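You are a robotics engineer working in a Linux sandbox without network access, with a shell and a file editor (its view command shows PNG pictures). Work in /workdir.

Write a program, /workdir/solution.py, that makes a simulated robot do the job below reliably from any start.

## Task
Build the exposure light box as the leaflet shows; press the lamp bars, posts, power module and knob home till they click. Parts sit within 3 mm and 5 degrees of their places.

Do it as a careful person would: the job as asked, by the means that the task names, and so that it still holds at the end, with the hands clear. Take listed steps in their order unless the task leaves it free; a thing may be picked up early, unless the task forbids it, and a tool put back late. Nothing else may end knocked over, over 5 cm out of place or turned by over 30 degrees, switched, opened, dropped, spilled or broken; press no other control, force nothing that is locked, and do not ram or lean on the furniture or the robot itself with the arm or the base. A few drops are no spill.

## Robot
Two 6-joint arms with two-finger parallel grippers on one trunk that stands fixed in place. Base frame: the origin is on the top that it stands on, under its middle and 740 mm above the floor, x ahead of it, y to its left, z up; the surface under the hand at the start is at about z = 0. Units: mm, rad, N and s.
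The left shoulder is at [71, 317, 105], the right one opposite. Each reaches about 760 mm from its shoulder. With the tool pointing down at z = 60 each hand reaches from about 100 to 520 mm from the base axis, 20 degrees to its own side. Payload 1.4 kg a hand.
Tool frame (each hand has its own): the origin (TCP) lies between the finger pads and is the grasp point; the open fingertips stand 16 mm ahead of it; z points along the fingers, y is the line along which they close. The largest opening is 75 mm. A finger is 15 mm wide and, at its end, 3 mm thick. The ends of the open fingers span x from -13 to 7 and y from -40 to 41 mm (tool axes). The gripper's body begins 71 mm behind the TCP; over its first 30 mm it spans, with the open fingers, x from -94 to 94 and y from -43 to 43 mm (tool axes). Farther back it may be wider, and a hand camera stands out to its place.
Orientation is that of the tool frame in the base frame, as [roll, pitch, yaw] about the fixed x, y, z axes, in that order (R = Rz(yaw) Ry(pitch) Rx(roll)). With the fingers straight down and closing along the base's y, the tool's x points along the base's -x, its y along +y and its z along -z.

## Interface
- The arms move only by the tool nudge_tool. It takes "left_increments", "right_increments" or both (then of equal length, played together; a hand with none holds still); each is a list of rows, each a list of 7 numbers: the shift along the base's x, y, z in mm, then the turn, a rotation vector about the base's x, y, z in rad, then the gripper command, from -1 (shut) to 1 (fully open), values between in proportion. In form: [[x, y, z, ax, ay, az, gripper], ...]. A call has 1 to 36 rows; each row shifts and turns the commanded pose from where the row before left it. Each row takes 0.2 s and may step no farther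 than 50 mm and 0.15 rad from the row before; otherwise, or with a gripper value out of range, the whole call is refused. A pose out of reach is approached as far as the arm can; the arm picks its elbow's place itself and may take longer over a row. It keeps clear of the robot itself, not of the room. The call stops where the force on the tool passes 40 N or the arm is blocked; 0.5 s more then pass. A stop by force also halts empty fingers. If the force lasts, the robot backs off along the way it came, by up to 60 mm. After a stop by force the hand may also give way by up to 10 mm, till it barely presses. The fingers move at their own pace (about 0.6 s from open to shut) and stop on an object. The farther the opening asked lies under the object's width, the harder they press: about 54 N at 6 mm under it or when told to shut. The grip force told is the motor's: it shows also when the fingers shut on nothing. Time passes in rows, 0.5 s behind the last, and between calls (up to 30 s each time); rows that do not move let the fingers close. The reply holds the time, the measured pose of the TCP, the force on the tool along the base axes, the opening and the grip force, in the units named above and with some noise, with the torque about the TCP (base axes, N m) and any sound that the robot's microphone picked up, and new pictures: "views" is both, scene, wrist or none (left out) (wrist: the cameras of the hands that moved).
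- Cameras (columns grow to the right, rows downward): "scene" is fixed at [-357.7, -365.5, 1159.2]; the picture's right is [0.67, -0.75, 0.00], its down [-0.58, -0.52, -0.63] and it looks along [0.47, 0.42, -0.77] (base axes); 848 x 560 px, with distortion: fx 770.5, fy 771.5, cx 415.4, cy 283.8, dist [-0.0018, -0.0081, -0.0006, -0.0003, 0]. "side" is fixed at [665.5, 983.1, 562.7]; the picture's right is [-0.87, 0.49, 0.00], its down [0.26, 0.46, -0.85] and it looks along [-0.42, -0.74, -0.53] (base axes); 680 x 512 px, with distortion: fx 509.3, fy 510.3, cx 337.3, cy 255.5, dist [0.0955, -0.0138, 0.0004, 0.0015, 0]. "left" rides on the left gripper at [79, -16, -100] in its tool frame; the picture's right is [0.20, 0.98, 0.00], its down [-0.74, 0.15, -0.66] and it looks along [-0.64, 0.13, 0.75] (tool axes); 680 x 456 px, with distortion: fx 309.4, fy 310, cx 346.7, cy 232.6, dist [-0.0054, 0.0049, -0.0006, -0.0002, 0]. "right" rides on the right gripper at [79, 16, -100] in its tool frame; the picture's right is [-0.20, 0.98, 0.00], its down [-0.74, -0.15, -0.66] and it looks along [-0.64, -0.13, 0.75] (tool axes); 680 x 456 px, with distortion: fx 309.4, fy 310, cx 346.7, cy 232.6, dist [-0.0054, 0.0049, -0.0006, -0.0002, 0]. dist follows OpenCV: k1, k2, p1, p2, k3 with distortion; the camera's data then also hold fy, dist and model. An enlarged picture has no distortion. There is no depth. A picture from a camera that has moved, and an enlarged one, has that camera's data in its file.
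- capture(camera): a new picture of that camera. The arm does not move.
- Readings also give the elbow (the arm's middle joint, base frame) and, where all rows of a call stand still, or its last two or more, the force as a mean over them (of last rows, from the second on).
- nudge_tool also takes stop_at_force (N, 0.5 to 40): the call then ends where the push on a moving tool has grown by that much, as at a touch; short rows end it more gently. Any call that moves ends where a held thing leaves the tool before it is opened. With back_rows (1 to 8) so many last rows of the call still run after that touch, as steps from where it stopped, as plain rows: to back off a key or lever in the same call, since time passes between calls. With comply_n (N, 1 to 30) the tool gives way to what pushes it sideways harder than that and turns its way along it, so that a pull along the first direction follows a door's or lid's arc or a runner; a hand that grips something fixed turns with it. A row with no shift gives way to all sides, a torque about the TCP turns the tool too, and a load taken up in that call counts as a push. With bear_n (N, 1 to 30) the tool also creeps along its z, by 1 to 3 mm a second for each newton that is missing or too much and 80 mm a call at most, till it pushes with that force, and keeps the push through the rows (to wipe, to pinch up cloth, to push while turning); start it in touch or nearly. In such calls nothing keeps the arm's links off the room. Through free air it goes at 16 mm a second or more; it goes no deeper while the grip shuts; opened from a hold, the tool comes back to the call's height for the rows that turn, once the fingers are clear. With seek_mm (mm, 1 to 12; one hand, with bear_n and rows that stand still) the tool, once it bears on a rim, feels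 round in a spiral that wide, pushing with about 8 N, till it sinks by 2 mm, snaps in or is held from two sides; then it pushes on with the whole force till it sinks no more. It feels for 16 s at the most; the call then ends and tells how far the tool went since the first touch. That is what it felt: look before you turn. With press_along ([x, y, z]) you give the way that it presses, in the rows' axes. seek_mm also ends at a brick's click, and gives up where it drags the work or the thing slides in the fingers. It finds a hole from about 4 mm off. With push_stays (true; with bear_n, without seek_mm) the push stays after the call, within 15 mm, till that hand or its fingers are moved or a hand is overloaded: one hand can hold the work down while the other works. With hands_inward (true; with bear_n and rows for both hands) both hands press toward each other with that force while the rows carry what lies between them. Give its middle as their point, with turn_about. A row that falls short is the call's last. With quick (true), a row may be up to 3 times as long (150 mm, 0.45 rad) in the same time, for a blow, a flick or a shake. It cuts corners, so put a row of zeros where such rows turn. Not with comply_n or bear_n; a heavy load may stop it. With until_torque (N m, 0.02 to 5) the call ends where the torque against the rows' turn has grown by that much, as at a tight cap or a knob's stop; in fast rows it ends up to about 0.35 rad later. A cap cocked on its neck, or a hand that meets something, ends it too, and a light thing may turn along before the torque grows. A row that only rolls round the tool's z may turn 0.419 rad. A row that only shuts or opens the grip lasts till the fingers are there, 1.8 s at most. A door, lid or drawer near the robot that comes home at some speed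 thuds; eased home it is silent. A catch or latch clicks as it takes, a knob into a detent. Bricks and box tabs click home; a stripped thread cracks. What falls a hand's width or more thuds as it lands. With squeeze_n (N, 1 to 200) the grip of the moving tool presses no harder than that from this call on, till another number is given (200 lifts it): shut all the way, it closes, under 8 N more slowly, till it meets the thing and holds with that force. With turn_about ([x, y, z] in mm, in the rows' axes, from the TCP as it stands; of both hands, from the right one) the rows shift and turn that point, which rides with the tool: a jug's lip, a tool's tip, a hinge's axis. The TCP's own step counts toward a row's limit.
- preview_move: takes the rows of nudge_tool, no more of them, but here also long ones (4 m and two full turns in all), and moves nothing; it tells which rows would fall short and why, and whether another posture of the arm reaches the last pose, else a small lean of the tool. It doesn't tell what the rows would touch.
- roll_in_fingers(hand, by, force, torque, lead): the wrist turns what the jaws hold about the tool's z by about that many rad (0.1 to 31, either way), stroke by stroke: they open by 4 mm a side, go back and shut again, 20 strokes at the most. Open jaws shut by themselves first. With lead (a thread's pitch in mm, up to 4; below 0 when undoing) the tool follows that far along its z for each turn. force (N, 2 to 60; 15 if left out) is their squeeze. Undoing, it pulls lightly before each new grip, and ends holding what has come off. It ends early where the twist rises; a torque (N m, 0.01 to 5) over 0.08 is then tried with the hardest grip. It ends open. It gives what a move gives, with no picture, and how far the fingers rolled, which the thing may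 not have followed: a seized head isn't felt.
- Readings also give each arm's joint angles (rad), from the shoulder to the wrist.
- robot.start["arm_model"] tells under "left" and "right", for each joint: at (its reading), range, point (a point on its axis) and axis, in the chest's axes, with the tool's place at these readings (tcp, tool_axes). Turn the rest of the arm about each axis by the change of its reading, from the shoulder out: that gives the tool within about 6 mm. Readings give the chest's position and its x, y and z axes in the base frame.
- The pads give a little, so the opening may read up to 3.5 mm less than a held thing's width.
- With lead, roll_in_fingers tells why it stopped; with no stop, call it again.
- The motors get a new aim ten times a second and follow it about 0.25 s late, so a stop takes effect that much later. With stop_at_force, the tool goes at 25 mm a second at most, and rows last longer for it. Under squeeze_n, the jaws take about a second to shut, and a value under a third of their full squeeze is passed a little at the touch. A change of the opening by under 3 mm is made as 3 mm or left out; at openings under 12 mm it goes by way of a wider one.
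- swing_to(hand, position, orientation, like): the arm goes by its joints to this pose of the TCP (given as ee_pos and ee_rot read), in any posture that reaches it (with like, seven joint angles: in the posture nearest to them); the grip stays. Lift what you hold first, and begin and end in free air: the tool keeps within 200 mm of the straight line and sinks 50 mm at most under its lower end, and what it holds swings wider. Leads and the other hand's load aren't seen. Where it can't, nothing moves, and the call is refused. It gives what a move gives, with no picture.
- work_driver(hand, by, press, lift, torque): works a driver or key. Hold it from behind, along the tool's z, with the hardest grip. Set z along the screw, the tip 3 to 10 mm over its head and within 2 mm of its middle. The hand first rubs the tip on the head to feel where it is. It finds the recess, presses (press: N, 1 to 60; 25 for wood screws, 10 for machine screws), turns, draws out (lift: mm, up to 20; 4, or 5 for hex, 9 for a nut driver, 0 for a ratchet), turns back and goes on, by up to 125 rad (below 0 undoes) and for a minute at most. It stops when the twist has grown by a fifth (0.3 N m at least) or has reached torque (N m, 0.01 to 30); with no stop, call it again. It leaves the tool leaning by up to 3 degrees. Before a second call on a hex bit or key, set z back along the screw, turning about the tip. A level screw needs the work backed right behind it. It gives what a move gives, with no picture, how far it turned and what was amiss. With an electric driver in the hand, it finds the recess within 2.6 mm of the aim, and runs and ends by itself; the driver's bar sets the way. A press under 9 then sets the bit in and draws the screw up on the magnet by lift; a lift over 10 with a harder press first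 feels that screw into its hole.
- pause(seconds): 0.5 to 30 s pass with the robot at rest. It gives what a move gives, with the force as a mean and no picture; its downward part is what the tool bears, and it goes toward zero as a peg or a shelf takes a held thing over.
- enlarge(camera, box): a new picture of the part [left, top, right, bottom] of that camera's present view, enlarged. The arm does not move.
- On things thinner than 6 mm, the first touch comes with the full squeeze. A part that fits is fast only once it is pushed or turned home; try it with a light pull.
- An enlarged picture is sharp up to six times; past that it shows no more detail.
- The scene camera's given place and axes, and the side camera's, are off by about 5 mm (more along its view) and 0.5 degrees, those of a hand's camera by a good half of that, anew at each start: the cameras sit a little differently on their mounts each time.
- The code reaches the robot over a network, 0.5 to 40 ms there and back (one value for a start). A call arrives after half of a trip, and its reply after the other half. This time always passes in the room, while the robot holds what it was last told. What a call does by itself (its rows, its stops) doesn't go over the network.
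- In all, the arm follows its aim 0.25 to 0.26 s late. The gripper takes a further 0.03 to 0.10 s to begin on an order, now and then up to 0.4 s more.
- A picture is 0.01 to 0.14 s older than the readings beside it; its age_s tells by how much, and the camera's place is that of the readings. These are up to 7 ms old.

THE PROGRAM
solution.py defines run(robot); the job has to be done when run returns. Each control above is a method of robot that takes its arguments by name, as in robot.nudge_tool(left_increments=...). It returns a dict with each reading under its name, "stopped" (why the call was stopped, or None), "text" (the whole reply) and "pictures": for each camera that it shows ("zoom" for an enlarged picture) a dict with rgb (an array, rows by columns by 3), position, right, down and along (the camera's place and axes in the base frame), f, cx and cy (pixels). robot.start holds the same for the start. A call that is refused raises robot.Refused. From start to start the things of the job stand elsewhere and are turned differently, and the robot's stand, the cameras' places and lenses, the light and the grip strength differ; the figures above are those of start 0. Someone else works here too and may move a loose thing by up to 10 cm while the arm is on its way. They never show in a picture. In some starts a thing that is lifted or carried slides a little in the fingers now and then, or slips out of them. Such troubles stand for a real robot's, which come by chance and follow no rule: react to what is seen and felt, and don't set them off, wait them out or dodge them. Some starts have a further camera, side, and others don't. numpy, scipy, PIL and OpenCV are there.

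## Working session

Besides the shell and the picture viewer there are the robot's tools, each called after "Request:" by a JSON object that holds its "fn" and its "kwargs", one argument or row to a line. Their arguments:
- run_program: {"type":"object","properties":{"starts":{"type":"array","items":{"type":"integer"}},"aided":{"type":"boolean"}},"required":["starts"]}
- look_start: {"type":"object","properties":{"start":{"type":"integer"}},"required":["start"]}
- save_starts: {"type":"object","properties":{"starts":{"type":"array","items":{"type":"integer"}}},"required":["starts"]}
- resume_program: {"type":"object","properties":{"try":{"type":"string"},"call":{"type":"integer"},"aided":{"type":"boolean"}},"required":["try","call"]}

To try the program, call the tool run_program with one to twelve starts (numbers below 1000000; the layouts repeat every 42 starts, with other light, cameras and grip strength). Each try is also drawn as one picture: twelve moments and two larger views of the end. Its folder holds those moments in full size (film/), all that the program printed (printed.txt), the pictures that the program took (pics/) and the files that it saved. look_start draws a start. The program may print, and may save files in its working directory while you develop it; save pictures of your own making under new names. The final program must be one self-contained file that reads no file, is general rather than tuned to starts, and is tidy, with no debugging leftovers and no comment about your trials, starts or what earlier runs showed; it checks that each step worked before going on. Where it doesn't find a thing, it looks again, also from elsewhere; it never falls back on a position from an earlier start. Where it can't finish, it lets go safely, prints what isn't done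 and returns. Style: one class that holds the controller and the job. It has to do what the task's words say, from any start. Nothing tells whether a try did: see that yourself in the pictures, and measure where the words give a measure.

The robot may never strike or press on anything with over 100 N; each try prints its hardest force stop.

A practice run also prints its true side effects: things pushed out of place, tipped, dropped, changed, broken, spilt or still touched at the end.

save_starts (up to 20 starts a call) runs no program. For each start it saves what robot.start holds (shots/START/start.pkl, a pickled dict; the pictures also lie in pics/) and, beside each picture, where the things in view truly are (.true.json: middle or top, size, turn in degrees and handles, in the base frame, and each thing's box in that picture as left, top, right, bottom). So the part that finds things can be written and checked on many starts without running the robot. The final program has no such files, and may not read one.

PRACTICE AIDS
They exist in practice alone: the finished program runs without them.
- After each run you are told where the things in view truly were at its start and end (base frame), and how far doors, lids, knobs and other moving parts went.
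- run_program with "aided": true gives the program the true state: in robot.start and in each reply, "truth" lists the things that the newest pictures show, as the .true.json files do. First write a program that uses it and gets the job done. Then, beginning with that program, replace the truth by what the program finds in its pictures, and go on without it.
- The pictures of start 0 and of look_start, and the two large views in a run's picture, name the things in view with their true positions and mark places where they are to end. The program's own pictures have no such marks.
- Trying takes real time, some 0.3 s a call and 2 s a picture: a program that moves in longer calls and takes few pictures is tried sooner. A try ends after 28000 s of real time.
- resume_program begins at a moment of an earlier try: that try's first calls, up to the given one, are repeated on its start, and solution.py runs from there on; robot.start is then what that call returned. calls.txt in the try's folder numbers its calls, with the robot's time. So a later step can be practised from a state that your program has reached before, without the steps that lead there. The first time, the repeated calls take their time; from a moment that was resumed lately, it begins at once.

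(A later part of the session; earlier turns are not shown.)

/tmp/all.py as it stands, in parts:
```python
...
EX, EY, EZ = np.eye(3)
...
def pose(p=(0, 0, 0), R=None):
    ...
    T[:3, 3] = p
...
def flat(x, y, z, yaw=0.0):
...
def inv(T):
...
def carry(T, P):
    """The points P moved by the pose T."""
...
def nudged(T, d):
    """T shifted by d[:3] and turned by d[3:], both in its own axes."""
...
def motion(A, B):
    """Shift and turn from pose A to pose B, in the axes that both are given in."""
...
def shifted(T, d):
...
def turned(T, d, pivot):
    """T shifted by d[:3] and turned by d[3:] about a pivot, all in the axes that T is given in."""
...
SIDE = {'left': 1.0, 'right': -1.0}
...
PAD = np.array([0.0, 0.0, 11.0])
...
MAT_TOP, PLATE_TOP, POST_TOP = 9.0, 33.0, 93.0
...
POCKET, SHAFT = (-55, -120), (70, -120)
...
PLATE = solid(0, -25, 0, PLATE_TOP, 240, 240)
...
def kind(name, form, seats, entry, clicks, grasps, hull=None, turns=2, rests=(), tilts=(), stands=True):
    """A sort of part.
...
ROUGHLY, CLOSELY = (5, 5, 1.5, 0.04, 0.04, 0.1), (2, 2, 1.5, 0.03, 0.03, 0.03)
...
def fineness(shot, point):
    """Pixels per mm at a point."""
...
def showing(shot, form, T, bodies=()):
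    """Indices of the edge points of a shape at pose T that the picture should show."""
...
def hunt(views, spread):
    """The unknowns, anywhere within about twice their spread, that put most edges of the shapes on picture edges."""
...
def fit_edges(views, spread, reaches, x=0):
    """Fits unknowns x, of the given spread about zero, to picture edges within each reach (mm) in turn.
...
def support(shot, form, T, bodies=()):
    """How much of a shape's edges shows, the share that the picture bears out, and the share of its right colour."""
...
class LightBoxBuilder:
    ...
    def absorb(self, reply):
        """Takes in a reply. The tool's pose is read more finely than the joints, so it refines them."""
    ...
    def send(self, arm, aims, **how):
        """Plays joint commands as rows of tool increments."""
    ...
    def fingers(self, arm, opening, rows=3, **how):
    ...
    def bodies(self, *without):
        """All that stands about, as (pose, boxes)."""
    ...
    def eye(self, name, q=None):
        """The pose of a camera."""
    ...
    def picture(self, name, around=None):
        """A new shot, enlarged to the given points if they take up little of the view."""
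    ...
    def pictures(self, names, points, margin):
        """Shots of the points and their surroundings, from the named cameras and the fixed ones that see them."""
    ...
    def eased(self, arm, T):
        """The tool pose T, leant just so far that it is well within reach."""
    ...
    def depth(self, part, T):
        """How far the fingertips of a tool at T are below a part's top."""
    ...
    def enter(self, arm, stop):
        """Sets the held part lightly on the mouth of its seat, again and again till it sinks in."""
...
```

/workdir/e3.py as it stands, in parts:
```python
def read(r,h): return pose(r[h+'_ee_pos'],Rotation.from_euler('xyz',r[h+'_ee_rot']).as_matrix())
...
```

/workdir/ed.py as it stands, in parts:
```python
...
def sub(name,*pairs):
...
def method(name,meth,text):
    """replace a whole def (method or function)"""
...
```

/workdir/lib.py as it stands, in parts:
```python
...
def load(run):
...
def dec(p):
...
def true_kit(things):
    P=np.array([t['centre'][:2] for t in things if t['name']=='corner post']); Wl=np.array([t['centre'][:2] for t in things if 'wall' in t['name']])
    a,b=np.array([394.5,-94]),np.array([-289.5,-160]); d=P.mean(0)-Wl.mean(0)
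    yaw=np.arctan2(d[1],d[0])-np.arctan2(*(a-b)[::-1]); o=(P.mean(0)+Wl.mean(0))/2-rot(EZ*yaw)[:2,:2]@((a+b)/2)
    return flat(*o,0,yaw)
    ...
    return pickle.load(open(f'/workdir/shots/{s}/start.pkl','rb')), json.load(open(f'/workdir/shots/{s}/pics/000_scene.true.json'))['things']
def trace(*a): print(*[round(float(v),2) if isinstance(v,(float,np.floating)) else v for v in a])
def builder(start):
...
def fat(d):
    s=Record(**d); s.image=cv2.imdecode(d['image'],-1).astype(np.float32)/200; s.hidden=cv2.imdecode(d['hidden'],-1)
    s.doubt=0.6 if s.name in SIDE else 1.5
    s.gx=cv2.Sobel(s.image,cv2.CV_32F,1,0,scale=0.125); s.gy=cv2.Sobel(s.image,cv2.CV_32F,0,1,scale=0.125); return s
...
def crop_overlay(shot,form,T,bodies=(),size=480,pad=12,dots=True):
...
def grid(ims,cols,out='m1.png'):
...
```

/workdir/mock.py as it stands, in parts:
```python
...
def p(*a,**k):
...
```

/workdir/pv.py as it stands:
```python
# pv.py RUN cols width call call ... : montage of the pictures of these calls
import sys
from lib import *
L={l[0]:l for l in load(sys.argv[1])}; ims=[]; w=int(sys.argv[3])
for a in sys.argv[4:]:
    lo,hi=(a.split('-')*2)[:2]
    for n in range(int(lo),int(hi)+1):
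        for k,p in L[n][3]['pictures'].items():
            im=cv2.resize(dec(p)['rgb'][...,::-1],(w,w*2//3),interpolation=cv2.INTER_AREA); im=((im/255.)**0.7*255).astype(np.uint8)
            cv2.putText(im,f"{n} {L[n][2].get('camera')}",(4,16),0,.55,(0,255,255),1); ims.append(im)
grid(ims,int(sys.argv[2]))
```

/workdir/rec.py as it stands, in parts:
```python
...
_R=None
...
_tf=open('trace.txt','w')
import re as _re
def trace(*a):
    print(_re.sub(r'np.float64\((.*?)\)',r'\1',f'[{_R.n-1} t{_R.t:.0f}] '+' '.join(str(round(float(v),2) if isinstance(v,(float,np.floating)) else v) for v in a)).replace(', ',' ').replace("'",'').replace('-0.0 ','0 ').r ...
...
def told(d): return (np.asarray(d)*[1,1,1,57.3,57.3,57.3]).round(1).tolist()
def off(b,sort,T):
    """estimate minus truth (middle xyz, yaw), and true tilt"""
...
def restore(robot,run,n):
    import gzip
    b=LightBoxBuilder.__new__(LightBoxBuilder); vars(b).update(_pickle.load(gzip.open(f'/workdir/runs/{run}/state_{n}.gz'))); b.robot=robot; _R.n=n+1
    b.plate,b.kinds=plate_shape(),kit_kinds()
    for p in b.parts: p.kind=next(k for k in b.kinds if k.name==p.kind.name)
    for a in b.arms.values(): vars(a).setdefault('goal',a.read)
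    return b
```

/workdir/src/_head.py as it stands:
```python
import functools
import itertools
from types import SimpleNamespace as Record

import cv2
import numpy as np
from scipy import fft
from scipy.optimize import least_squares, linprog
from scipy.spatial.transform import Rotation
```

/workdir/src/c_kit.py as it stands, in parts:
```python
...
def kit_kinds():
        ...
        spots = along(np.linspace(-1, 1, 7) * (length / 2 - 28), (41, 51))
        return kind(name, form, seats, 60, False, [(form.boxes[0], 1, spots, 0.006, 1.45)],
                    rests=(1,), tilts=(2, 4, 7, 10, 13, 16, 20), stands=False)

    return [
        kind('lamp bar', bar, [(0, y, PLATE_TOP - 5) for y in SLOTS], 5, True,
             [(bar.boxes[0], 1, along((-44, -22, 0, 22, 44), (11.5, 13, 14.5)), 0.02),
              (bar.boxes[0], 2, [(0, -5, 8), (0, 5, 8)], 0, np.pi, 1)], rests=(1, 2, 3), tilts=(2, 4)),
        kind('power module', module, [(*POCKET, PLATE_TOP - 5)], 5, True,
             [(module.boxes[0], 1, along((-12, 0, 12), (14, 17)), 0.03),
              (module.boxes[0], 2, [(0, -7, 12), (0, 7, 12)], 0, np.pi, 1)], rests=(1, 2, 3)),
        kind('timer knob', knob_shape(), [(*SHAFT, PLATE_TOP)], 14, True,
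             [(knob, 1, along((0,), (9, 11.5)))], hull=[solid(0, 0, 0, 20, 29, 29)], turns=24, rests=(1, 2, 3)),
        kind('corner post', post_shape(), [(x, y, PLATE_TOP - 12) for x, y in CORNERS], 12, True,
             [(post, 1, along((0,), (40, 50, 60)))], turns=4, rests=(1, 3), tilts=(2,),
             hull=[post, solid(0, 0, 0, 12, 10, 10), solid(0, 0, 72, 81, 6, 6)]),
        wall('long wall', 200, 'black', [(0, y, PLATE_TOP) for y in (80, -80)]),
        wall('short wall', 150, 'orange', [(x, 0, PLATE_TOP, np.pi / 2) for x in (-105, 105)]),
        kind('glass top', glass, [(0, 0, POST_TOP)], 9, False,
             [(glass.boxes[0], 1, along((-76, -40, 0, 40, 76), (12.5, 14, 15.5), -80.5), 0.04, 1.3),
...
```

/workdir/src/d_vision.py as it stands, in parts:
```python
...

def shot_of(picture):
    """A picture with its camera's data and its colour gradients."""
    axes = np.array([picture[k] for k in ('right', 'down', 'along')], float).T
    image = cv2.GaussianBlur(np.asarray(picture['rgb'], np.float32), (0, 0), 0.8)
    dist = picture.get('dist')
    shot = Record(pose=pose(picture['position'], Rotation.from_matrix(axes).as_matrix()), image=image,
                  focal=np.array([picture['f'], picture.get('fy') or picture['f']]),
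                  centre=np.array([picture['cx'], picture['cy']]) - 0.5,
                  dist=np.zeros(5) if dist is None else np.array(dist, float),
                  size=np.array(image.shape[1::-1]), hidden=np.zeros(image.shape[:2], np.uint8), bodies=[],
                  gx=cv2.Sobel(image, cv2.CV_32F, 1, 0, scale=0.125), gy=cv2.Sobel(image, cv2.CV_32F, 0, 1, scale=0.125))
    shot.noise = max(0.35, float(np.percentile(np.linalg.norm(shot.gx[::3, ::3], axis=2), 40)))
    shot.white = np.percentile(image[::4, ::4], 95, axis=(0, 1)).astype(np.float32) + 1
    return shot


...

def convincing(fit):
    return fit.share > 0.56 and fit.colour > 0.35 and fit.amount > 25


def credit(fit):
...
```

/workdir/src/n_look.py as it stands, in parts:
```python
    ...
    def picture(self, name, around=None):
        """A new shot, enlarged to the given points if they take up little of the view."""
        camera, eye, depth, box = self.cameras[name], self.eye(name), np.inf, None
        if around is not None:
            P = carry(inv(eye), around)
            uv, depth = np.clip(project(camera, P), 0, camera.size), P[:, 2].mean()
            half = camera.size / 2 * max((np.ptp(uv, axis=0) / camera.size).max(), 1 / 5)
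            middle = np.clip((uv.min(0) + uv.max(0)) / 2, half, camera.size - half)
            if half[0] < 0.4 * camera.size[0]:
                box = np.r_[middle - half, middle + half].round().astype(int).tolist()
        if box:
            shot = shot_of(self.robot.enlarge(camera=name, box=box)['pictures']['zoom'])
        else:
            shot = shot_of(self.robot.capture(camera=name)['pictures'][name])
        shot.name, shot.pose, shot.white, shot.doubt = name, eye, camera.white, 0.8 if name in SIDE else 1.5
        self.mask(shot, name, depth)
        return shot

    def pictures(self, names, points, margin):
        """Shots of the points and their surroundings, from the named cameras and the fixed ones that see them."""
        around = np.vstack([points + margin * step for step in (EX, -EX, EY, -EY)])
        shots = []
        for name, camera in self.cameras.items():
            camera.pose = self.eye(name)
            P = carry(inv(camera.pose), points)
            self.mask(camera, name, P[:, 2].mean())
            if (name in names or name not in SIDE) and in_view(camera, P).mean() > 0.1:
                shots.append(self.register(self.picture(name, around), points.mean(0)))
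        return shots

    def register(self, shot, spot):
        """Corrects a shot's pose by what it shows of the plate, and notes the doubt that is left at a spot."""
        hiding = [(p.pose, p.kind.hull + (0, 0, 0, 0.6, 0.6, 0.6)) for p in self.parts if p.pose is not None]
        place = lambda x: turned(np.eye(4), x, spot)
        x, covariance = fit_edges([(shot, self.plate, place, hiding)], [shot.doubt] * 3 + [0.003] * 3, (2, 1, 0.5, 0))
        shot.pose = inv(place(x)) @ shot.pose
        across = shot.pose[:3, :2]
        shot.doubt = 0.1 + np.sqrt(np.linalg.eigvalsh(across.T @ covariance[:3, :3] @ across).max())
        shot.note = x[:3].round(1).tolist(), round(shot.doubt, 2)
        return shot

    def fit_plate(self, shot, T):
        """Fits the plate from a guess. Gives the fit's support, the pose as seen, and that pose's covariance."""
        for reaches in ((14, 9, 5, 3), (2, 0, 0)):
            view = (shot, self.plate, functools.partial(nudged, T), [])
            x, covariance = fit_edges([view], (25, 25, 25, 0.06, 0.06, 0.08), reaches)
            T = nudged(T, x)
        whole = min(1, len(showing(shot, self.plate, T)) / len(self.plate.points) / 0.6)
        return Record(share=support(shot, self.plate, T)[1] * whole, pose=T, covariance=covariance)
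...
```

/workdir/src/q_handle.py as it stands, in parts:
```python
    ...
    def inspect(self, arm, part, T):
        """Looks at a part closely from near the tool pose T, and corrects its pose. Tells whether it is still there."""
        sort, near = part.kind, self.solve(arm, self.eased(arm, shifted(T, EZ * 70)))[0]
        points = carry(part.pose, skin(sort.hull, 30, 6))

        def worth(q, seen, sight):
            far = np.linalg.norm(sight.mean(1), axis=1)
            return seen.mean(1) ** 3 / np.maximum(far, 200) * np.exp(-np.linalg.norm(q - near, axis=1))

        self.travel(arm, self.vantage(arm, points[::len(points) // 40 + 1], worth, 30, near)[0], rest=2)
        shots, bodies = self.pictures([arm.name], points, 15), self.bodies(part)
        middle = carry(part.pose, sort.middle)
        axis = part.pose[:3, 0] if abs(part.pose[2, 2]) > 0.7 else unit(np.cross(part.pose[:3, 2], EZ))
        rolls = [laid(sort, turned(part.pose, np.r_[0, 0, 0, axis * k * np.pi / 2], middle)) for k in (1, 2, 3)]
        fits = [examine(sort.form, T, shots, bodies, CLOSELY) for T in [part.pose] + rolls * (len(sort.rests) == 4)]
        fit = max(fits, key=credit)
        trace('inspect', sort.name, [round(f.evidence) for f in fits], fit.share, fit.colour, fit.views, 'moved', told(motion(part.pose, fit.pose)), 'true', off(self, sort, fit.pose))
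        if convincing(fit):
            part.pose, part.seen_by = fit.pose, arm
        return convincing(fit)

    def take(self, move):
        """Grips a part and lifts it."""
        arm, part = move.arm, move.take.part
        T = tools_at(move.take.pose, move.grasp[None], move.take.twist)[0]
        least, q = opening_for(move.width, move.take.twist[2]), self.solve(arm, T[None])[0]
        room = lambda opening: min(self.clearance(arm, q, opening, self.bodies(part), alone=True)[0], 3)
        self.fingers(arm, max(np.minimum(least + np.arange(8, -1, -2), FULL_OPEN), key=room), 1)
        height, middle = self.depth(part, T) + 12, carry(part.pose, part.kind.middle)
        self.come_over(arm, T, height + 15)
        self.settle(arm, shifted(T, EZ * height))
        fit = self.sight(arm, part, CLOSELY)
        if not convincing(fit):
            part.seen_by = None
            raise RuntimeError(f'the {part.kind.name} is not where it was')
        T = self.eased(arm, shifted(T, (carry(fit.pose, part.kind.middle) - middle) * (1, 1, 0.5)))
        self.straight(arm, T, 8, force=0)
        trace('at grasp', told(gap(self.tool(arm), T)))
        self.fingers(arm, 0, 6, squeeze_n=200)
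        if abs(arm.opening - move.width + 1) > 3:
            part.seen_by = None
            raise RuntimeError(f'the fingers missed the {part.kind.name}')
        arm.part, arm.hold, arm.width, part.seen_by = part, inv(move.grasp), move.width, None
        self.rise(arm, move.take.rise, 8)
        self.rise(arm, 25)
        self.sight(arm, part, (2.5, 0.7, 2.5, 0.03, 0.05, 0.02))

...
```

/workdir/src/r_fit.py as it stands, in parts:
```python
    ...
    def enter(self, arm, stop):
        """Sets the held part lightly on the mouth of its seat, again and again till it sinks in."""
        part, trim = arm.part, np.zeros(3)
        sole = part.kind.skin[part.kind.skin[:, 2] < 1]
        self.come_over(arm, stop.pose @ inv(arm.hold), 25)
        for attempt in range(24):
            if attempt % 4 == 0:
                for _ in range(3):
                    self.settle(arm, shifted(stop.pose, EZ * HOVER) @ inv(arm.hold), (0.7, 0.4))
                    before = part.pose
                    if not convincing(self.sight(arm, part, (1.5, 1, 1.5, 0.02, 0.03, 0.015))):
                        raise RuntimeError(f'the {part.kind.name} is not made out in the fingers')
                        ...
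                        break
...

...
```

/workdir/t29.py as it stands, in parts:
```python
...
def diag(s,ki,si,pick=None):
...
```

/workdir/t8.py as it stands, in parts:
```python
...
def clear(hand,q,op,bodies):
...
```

View /workdir/m1.png

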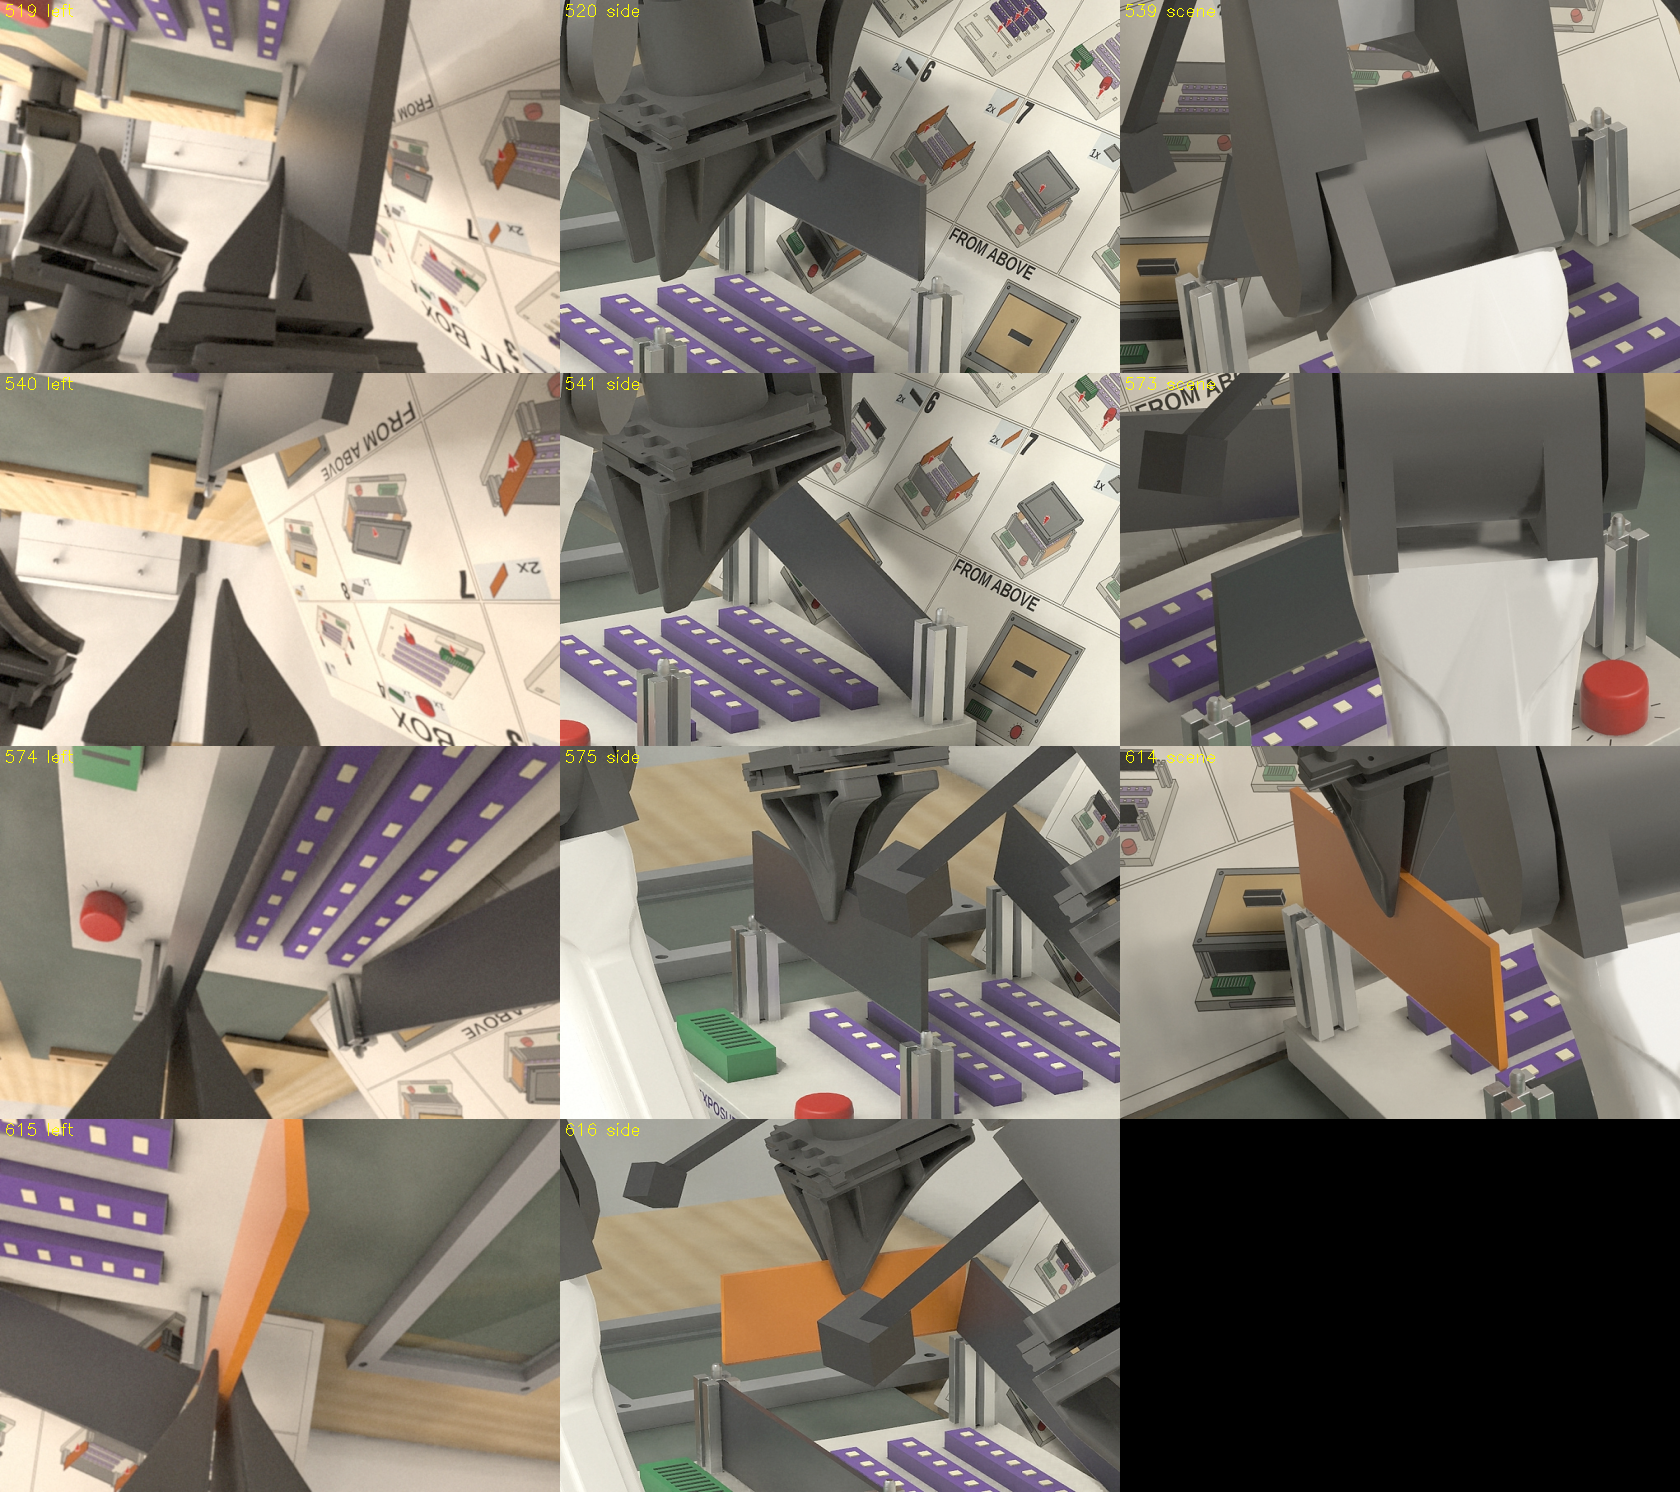

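```bash
cd /workdir
cat > /tmp/p.py <<'EOF'
from ed import *
sub('c_kit',"[(*POCKET, PLATE_TOP - 5)], 5,","[(*POCKET, PLATE_TOP - 7)], 7,","[(*SHAFT, PLATE_TOP)], 14,","[(*SHAFT, PLATE_TOP + 1)], 12,")
method('d_vision','examine','''
def examine(form, T, shots, bodies, spread, frame=None, carrier=None):
    """Fits a shape from a guess in the shots that show it best, each of which may be aimed a little off.

    spread is the doubt about the guess, in the frame or else about the shape's middle in kit axes. The guess
    shares the error of the camera named as its carrier. Gives the pose, also in each camera's axes,
    and how well the shots bear it out.
    """
    middle = carry(T, form.points.mean(0))
    worth = [len(showing(shot, form, T, bodies)) * min(fineness(shot, middle), 2.5) for shot in shots]
    shots = [shots[i] for i in np.argsort(worth)[::-1][:4] if worth[i] > 0]
    frame = pose(middle) if frame is None else frame
    local = inv(frame) @ T
    errors = [shot.doubt @ np.eye(6, 6 + 6 * len(shots), 6 + 6 * k) for k, shot in enumerate(shots)]
    shared = sum((e for e, shot in zip(errors, shots) if shot.name == carrier), np.zeros((6, 6 + 6 * len(shots))))
    place = lambda x, error=0: turned(nudged(frame, x[:6]) @ local, (error - shared) @ x, middle)
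    views = [(shot, form, functools.partial(place, error=e), bodies) for e, shot in zip(errors, shots)]
    spread = np.r_[spread, np.ones(6 * len(shots))]
    x, covariance = fit_edges(views, spread, (2.5, 1.5, 1, 0.5), hunt(views, spread))
    amount, share, colour = np.reshape([support(s, form, where(x), bodies) for s, _, where, _ in views], (-1, 3)).T
    shares = share.tolist()
    share, colour = (float(amount @ v / (amount.sum() + 1)) for v in (share, colour))
    lever = np.array([motion(place(x), place(x + d)) / 1e-4 for d in np.eye(len(x)) * 1e-4])
    return Record(pose=place(x), seen={s.name: inv(s.pose) @ where(x) for s, _, where, _ in views},
                  views=[(s.name, round(a), round(h, 2), (e @ x)[:3].round(1).tolist()) for e, s, a, h in zip(errors, shots, amount, shares)],
                  share=share, colour=colour, amount=amount.sum(), doubt=np.sqrt(np.diag(lever.T @ covariance @ lever)),
                  evidence=amount.sum() * (share - 0.25) * min(colour, 0.55))
''')
method('d_vision','convincing','''
def convincing(fit):
    return fit.amount > 25 and fit.share > (0.56 if fit.colour > 0.35 else 0.72 if fit.colour > 0.1 else 1)
''')
sub('d_vision',"\n\n\ndef shot_of","\nHAND_DOUBT, FIXED_DOUBT = np.diag(np.repeat((1.6, 0.005), 3)), np.diag(np.repeat((1.2, 0.002), 3))\n\n\ndef shot_of")
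sub('n_look',"shot.name, shot.pose, shot.white, shot.doubt = name, eye, camera.white, 0.8 if name in SIDE else 1.5",
"shot.name, shot.pose, shot.white = name, eye, camera.white\n        shot.doubt = HAND_DOUBT if name in SIDE else FIXED_DOUBT")
method('n_look','register','''
    def register(self, shot, spot):
        """Corrects a shot's pose by what it shows of the box so far, and notes the doubt that is left about a spot."""
        known = [(self.plate, np.eye(4), None)] + [(p.kind.form, p.pose, p) for p in self.parts
                                                   if p.seat is not None and p.kind.clicks]
        hiding = lambda own: [(p.pose, p.kind.hull + (0, 0, 0, 1, 1, 1)) for p in self.parts
                              if p.pose is not None and p is not own]
        views = [(shot, form, functools.partial(turned, T, pivot=spot), hiding(part)) for form, T, part in known]
        views = [view for view in views if len(showing(*view[:2], view[2](np.zeros(6)), view[3])) > 5]
        spread = np.diag(shot.doubt)
        x, covariance = fit_edges(views, spread, (1.5, 0.7, 0), hunt(views, spread))
        amount, share, _ = np.reshape([support(s, form, place(x), b) for s, form, place, b in views], (-1, 3)).T
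        shot.note = shot.name, x[:3].round(1).tolist(), round(amount.sum()), round(amount @ share / (amount.sum() + 1), 2)
        if amount @ (share - 0.55) > 3:
            shot.pose = inv(turned(np.eye(4), x, spot)) @ shot.pose
            shot.doubt = np.linalg.cholesky(covariance + np.diag(np.repeat((0.12, 0.0007), 3) ** 2))
        return shot
''')
method('q_handle','sight','''
    def sight(self, arm, part):
        """Measures the pose of a part from where the hands are. Gives the fit."""
        self.send(arm, [arm.aim])
        shots = self.pictures(SIDE, carry(part.pose, part.kind.skin), 35)
        fit = examine(part.kind.form, part.pose, shots, self.bodies(part), CLOSELY)
        trace('sight', fit.share, fit.colour, fit.views, 'moved', told(motion(part.pose, fit.pose)), 'sd', told(fit.doubt), 'true', off(self, part.kind, fit.pose))
        return fit

    def sight_hold(self, arm):
        """Measures where the held part is, and how it lies in the fingers. Gives the fit."""
        part, fits = arm.part, []
        self.send(arm, [arm.aim])
        shots = self.pictures(SIDE, carry(part.pose, part.kind.skin), 45)
        mount = inv(self.tool(arm)) @ self.eye(arm.name)
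        tool = next((shot.pose @ inv(mount) for shot in shots if shot.name == arm.name), self.tool(arm))
        guess = tool @ shifted(arm.lie, -EY * carry(arm.lie, arm.pinch))
        for slide in (1.5, 4, 9):
            spread = (slide, 0.7, slide, 0.02, 0.022 * slide, 0.015)
            fits.append(examine(part.kind.form, guess, shots, self.bodies(part), spread, tool @ pose(PAD), arm.name))
            if fits[-1].share > 0.85:
                break
        fit = max(fits, key=lambda fit: fit.amount * (fit.share - 0.25))
        trace('hold', arm.opening, [round(f.share, 2) for f in fits], fit.colour, fit.views, 'reg', [s.note for s in shots], 'moved', told(motion(part.pose, fit.pose)), 'sd', told(fit.doubt), 'true', off(self, part.kind, fit.pose))
        if convincing(fit):
            part.pose, arm.hold = fit.pose, inv(self.tool(arm)) @ fit.pose
            arm.lie = mount @ fit.seen[arm.name] if arm.name in fit.seen else arm.hold
        return fit
''')
sub('q_handle',"fit = self.sight(arm, part, CLOSELY)","fit = self.sight(arm, part)",
"T = self.eased(arm, shifted(T, (carry(fit.pose, part.kind.middle) - middle) * (1, 1, 0.5)))",
"seen = self.eye(arm.name) @ fit.seen[arm.name] if arm.name in fit.seen else fit.pose\n        T = self.eased(arm, shifted(T, (carry(seen @ inv(part.pose), pad) - pad) * (1, 1, 0.5)))",
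"height, middle = self.depth(part, T) + 12, carry(part.pose, part.kind.middle)","height, pad = self.depth(part, T) + 12, carry(T, PAD)",
"arm.part, arm.hold, arm.width, part.seen_by = part, inv(move.grasp), move.width, None","arm.part, arm.width, arm.pinch, part.seen_by = part, move.width, carry(move.grasp, PAD), None\n        arm.hold = arm.lie = inv(move.grasp)",
"self.sight(arm, part, (2.5, 0.7, 2.5, 0.03, 0.05, 0.02))","self.sight_hold(arm)")
sub('r_fit',"self.sight(arm, part, (1.5, 1, 1.5, 0.02, 0.03, 0.015))","self.sight_hold(arm)","self.sight(arm, part, CLOSELY)","self.sight(arm, part)")
open('lib.py','a').write('''
_logs={}
def logged(run):
    if run not in _logs: _logs.clear(); _logs[run]={l[0]:l for l in load(run)}
    return _logs[run]
def kit_from_seats(b,L):
    A=[];B=[]
    for t in {(t['name'],*t['centre']):t for n in sorted(L)[-150:] for t in L[n][3].get('truth') or []}.values():
        k=next(k for k in b.kinds if k.name==t['name']); c=carry(b.K,t['centre'])
        for s in k.seats:
            if k.clicks and np.linalg.norm(carry(s,k.middle)-c)<3.5: A.append(t['centre'][0]+1j*t['centre'][1]); B.append(s[0,3]+1j*s[1,3])
    if len(A)<5: return b.K
    A,B=np.array(A),np.array(B); y=np.angle(((B-B.mean())*(A-A.mean()).conj()).sum()); o=B.mean()-A.mean()*np.exp(1j*y); return flat(o.real,o.imag,0,y)
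_rec=open('/workdir/rec.py').read(); exec(_rec[_rec.index('def told'):]); _R=Record(n=0,truth=None)
def replay(run,n):
    """builder as at picture call n (state from the checkpoint before); pictures come from the log"""
    L=logged(run); c=max(k for k in (int(f.split('_')[-1][:-3]) for f in glob.glob(f'/workdir/runs/{run}/state_*.gz')) if k<n)
    while L[n][1]!='nudge_tool': n-=1
    pics={}; m=n+1
    while m in L and L[m][1]!='nudge_tool': pics[L[m][2]['camera']]=dec(list(L[m][3]['pictures'].values())[0]); m+=1
    get=lambda camera,box=None: dict(pictures={'zoom':pics[camera],camera:pics[camera]})
    b=restore(Record(enlarge=get,capture=get,nudge_tool=lambda **k:L[n][3]),run,c); b.absorb(L[n][3]); _R.truth=[t for k in range(n,m) for t in L[k][3].get('truth') or []]
    if hasattr(b,'K'): b.K=kit_from_seats(b,L)
    b.pictures=lambda names,points,margin:b.__dict__.__setitem__('shots',[b.register(b.picture(k,points),points.mean(0)) for k in pics]) or b.shots
    return b
''')
sub('lib.py',"s.doubt=0.6 if s.name in SIDE else 1.5","s.doubt=HAND_DOUBT if s.name in SIDE else FIXED_DOUBT","def trace(*a): print(*[round(float(v),2) if isinstance(v,(float,np.floating)) else v for v in a])",
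"import re\ndef trace(*a): print(re.sub(r'np.float64\\((.*?)\\)',r'\\1',' '.join(str(round(float(v),2) if isinstance(v,(float,np.floating)) else v) for v in a)).replace(', ',' ').replace(\"'\",'').replace('-0.0','0').replace('0.0 ','0 '))")
sub('rec.py',"vars(a).setdefault('goal',a.read)","\n        if a.part and not hasattr(a,'lie'): a.lie=a.hold; a.pinch=carry(inv(a.hold),PAD)*(1,0,1)\n    for p in b.parts:\n        if p.seat is not None and p.kind.clicks: p.pose[2,3]=p.seat[2,3]=p.kind.seats[0][2,3]")
EOF
python3 - < /tmp/p.py
cat > t31.py <<'EOF'
import sys,time
from lib import *
run=sys.argv[1]; ims=[]
for n in map(int,sys.argv[2:]):
    b=replay(run,n); arm=next(a for a in b.arms.values() if a.part); t=time.time(); print(n,end=' '); f=b.sight_hold(arm)
    ims+=[crop_overlay(s,arm.part.kind.form,s.pose@f.seen[s.name],b.bodies(arm.part)) for s in b.shots if s.name in f.seen]
print(time.time()-t); grid(ims,4)
EOF
python3 t31.py 019_start5 520 525 530 569 575 610 616
```

```text
Traceback (most recent call last):
  File "/workdir/t31.py", line 5, in <module>
    b=replay(run,n); arm=next(a for a in b.arms.values() if a.part); t=time.time(); print(n,end=' '); f=b.sight_hold(arm)
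  File "/workdir/lib.py", line 126, in replay
    b=restore(Record(enlarge=get,capture=get,nudge_tool=lambda **k:L[n][3]),run,c); b.absorb(L[n][3]); _R.truth=[t for k in range(n,m) for t in L[k][3].get('truth') or []]
  File "<string>", line 30, in restore
NameError: name '_pickle' is not defined. Did you mean: 'pickle'? Or did you forget to import '_pickle'?
```

```bash
cd /workdir && sed -i 's/^_logs={}/_logs={}; _pickle=pickle/' lib.py && python3 t31.py 019_start5 520 525 530 569 575 610 616
```

```text
520 hold 3.0 [0.84 0.84 0.84] 0.66 [(side 142 0.85 [-0.1 0 -0.1]) (left 88 0.84 [0.3 0.2 0])] reg [(left [0.7 5.8 2.1] 527 0.72) (side [0.5 0 0.5] 995 0.84)] moved [-1.5 -5.0 -2.7 1.1 -0.7 0.1] sd [0.5 0.2 0.2 0.2 0.1 0.1] true ([1.7 0.8 -0.2] -0.9 1)
525 hold 3.0 [0.79 0.66 0.66] 0.7 [(side 143 0.74 [-0.1 0 -0.1]) (left 81 0.89 [0.7 4.7 5.5])] reg [(left [1.2 -4.0 2.4] 455 0.27) (side [0.2 0.2 0.4] 895 0.83)] moved [-1.0 -3.5 -6.2 1.1 -0.8 0.1] sd [1.3 0.8 0.6 0.2 0.2 0.3] true ([2.5 3.7 -2.0] -0.9 1)
530 hold 3.0 [0.59 0.64 0.5] 0.72 [(side 143 0.71 [-0.1 0 0]) (left 74 0.5 [1.6 2.8 0.8])] reg [(left [1.3 -4.0 2.4] 438 0.31) (side [0.4 0 0.5] 968 0.85)] moved [-2.6 -2.2 -7.3 1.1 -0.9 -0.1] sd [1.4 0.8 0.6 0.2 0.2 0.3] true ([0.7 5.7 -3.6] -0.5 1)
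569 hold 3.3 [0.88] 0.67 [(side 118 0.83 [0 0 0.0]) (left 98 0.91 [0 -0.1 0]) (scene 83 0.92 [0 0 0.0])] reg [(scene [-0.7 -0.7 1.1] 526 0.74) (left [-0.6 -0.6 0.2] 1012 0.73) (side [0.7 0 0.7] 1544 0.79)] moved [-0.3 1.5 0.5 1.3 -1.2 0.5] sd [0.2 0.1 0.2 0.1 0.1 0.1] true ([0.4 0.4 0.9] -0.3 2)
575 hold 3.3 [0.84 0.86] 0.68 [(side 118 0.83 [0 0 0.0]) (left 99 0.9 [0 0 0]) (scene 86 0.85 [0 0 0])] reg [(scene [-0.9 -0.9 1.4] 559 0.74) (left [-0.6 -0.8 0.2] 1045 0.73) (side [0.8 0 0.7] 1530 0.79)] moved [-0.2 1.7 0.5 1.4 -1.3 0.5] sd [0.2 0.1 0.2 0.1 0.1 0.1] true ([-0.2 0.3 0.8] 0.3 1)
610 hold 3.0 [0.78 0.78 0.78] 0.8 [(scene 191 0.66 [-0.2 -0.2 0.3]) (left 118 0.93 [0.2 0.1 -0.1]) (side 114 0.82 [-0.1 0 -0.1])] reg [(scene [-0.1 0.5 0.2] 392 0.81) (left [-0.2 -0.9 0.5] 476 0.71) (side [-0.1 0.5 0.3] 689 0.83)] moved [-0.6 -0.5 2.4 0.6 0.7 0.1] sd [0.1 0.2 0.1 0.1 0.1 0.1] true ([0.2 0.7 -0.3] -0.6 1)
616 hold 3.0 [0.79 0.79 0.77] 0.8 [(scene 202 0.71 [-0.2 -0.2 0.3]) (left 115 0.95 [0.1 0.1 -0.1]) (side 115 0.77 [-0.1 0 -0.1])] reg [(scene [0 0.7 0.1] 374 0.8) (left [1.0 -1.2 0.5] 464 0.71) (side [-0.1 0.5 0.3] 667 0.83)] moved [-1.7 -0.2 2.3 0.5 0.9 0.4] sd [0.1 0.1 0.1 0.1 0.1 0.1] true ([1.0 0.5 0.5] -0.2 1)
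0.8888957500457764
```

```bash
cd /workdir && cat > /tmp/p.py <<'EOF'
from ed import *
method('n_look','register','''
    def register(self, shot, spot):
        """Corrects a shot's pose by what it shows of the box so far, and notes the doubt that is left about a spot."""
        hiding = lambda own: [(p.pose, p.kind.hull + (0, 0, 0, 1, 1, 1)) for p in self.parts
                              if p.pose is not None and p is not own]
        known = [(p.kind.form, p.pose, hiding(p) + [(np.eye(4), np.array([PLATE]))]) for p in self.parts
                 if p.seat is not None and p.kind.clicks] + [(self.plate, np.eye(4), hiding(None))]
        views = [(shot, form, functools.partial(turned, T, pivot=spot), bodies) for form, T, bodies in known
                 if len(showing(shot, form, T, bodies)) > 5]
        fits = []
        for spread in np.outer((1, 2, 3.5), np.diag(shot.doubt)):
            x, covariance = fit_edges(views, spread, (1.5, 0.7, 0), hunt(views, spread))
            amount, share, _ = np.reshape([support(s, form, place(x), b) for s, form, place, b in views], (-1, 3)).T
            fits.append((amount @ (share - 0.55), x, covariance, round(amount.sum()), round(amount @ share / (amount.sum() + 1), 2)))
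            if amount @ (share - 0.75) >= 0:
                break
        evidence, x, covariance, *note = max(fits, key=lambda fit: fit[0])
        shot.note = shot.name, x[:3].round(1).tolist(), *note
        if evidence > 8:
            shot.pose = inv(turned(np.eye(4), x, spot)) @ shot.pose
            shot.doubt = np.linalg.cholesky(covariance + np.diag(np.repeat((0.15, 0.001), 3) ** 2))
        return shot
''')
sub('d_vision','(1.6, 0.005)','(2.2, 0.007)')
EOF
python3 - < /tmp/p.py; python3 t31.py 019_start5 520 525 530 616 | cut -c1-400
cat > t32.py <<'EOF'
import sys
from lib import *
b=replay(sys.argv[1],int(sys.argv[2])); arm=next(a for a in b.arms.values() if a.part); f=b.sight_hold(arm); ims=[]
for s in b.shots:
    for p in b.parts:
        if p.kind.name=='corner post' and p.seat is not None and len(showing(s,p.kind.form,p.pose,b.bodies(p)))>130 or p is arm.part:
            ims.append(crop_overlay(s,p.kind.form,p.pose,b.bodies(p),size=440)); cv2.putText(ims[-1],f'{s.name} {support(s,p.kind.form,p.pose,b.bodies(p))[1]:.2f}',(4,16),0,.6,(0,255,255))
grid(ims[:12],4)
EOF
python3 t32.py 019_start5 616 >/dev/null
```

```text
520 hold 3.0 [0.84 0.84 0.84] 0.66 [(side 142 0.85 [-0.2 0 -0.1]) (left 88 0.84 [0.3 0.2 -0.1])] reg [(left [0.8 5.9 2.1] 503 0.75) (side [0.2 0.2 0.4] 837 0.9)] moved [-1.4 -5.2 -2.7 1.0 -0.7 0.1] sd [0.5 0.2 0.2 0.2 0.1 0.1] true ([1.8 0.7 -0.1] -0.8 1)
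525 hold 3.0 [0.84 0.84 0.84] 0.68 [(side 141 0.84 [-0.2 0 -0.1]) (left 87 0.85 [0.4 0.2 -0.1])] reg [(left [1.3 7.7 3.1] 487 0.73) (side [0.2 0.2 0.4] 815 0.9)] moved [-2.2 -7.0 -3.8 1.0 -0.6 0.3] sd [0.5 0.2 0.2 0.2 0.1 0.2] true ([1.4 0.3 0.3] -0.7 1)
530 hold 3.0 [0.8 0.8 0.8] 0.69 [(side 140 0.79 [-0.1 0 -0.1]) (left 88 0.84 [0.3 0.2 -0.1])] reg [(left [1.2 7.8 3.3] 472 0.72) (side [0.4 0 0.5] 890 0.91)] moved [-1.7 -7.2 -3.8 1.0 -0.6 0.1] sd [0.5 0.2 0.2 0.2 0.2 0.2] true ([1.7 0.7 -0.2] -0.3 1)
616 hold 3.0 [0.79 0.79 0.79] 0.8 [(scene 202 0.72 [-0.2 -0.2 0.3]) (left 115 0.94 [0.1 0.1 -0.1]) (side 115 0.77 [-0.1 -0.1 -0.1])] reg [(scene [0 0.7 0.1] 331 0.88) (left [1.0 -1.2 0.7] 382 0.8) (side [-0.1 0.5 0.3] 635 0.87)] moved [-1.7 -0.2 2.3 0.6 0.8 0.4] sd [0.1 0.2 0.2 0.1 0.1 0.1] true ([1.0 0.5 0.5] -0.2 1)
0.9247226715087891
```

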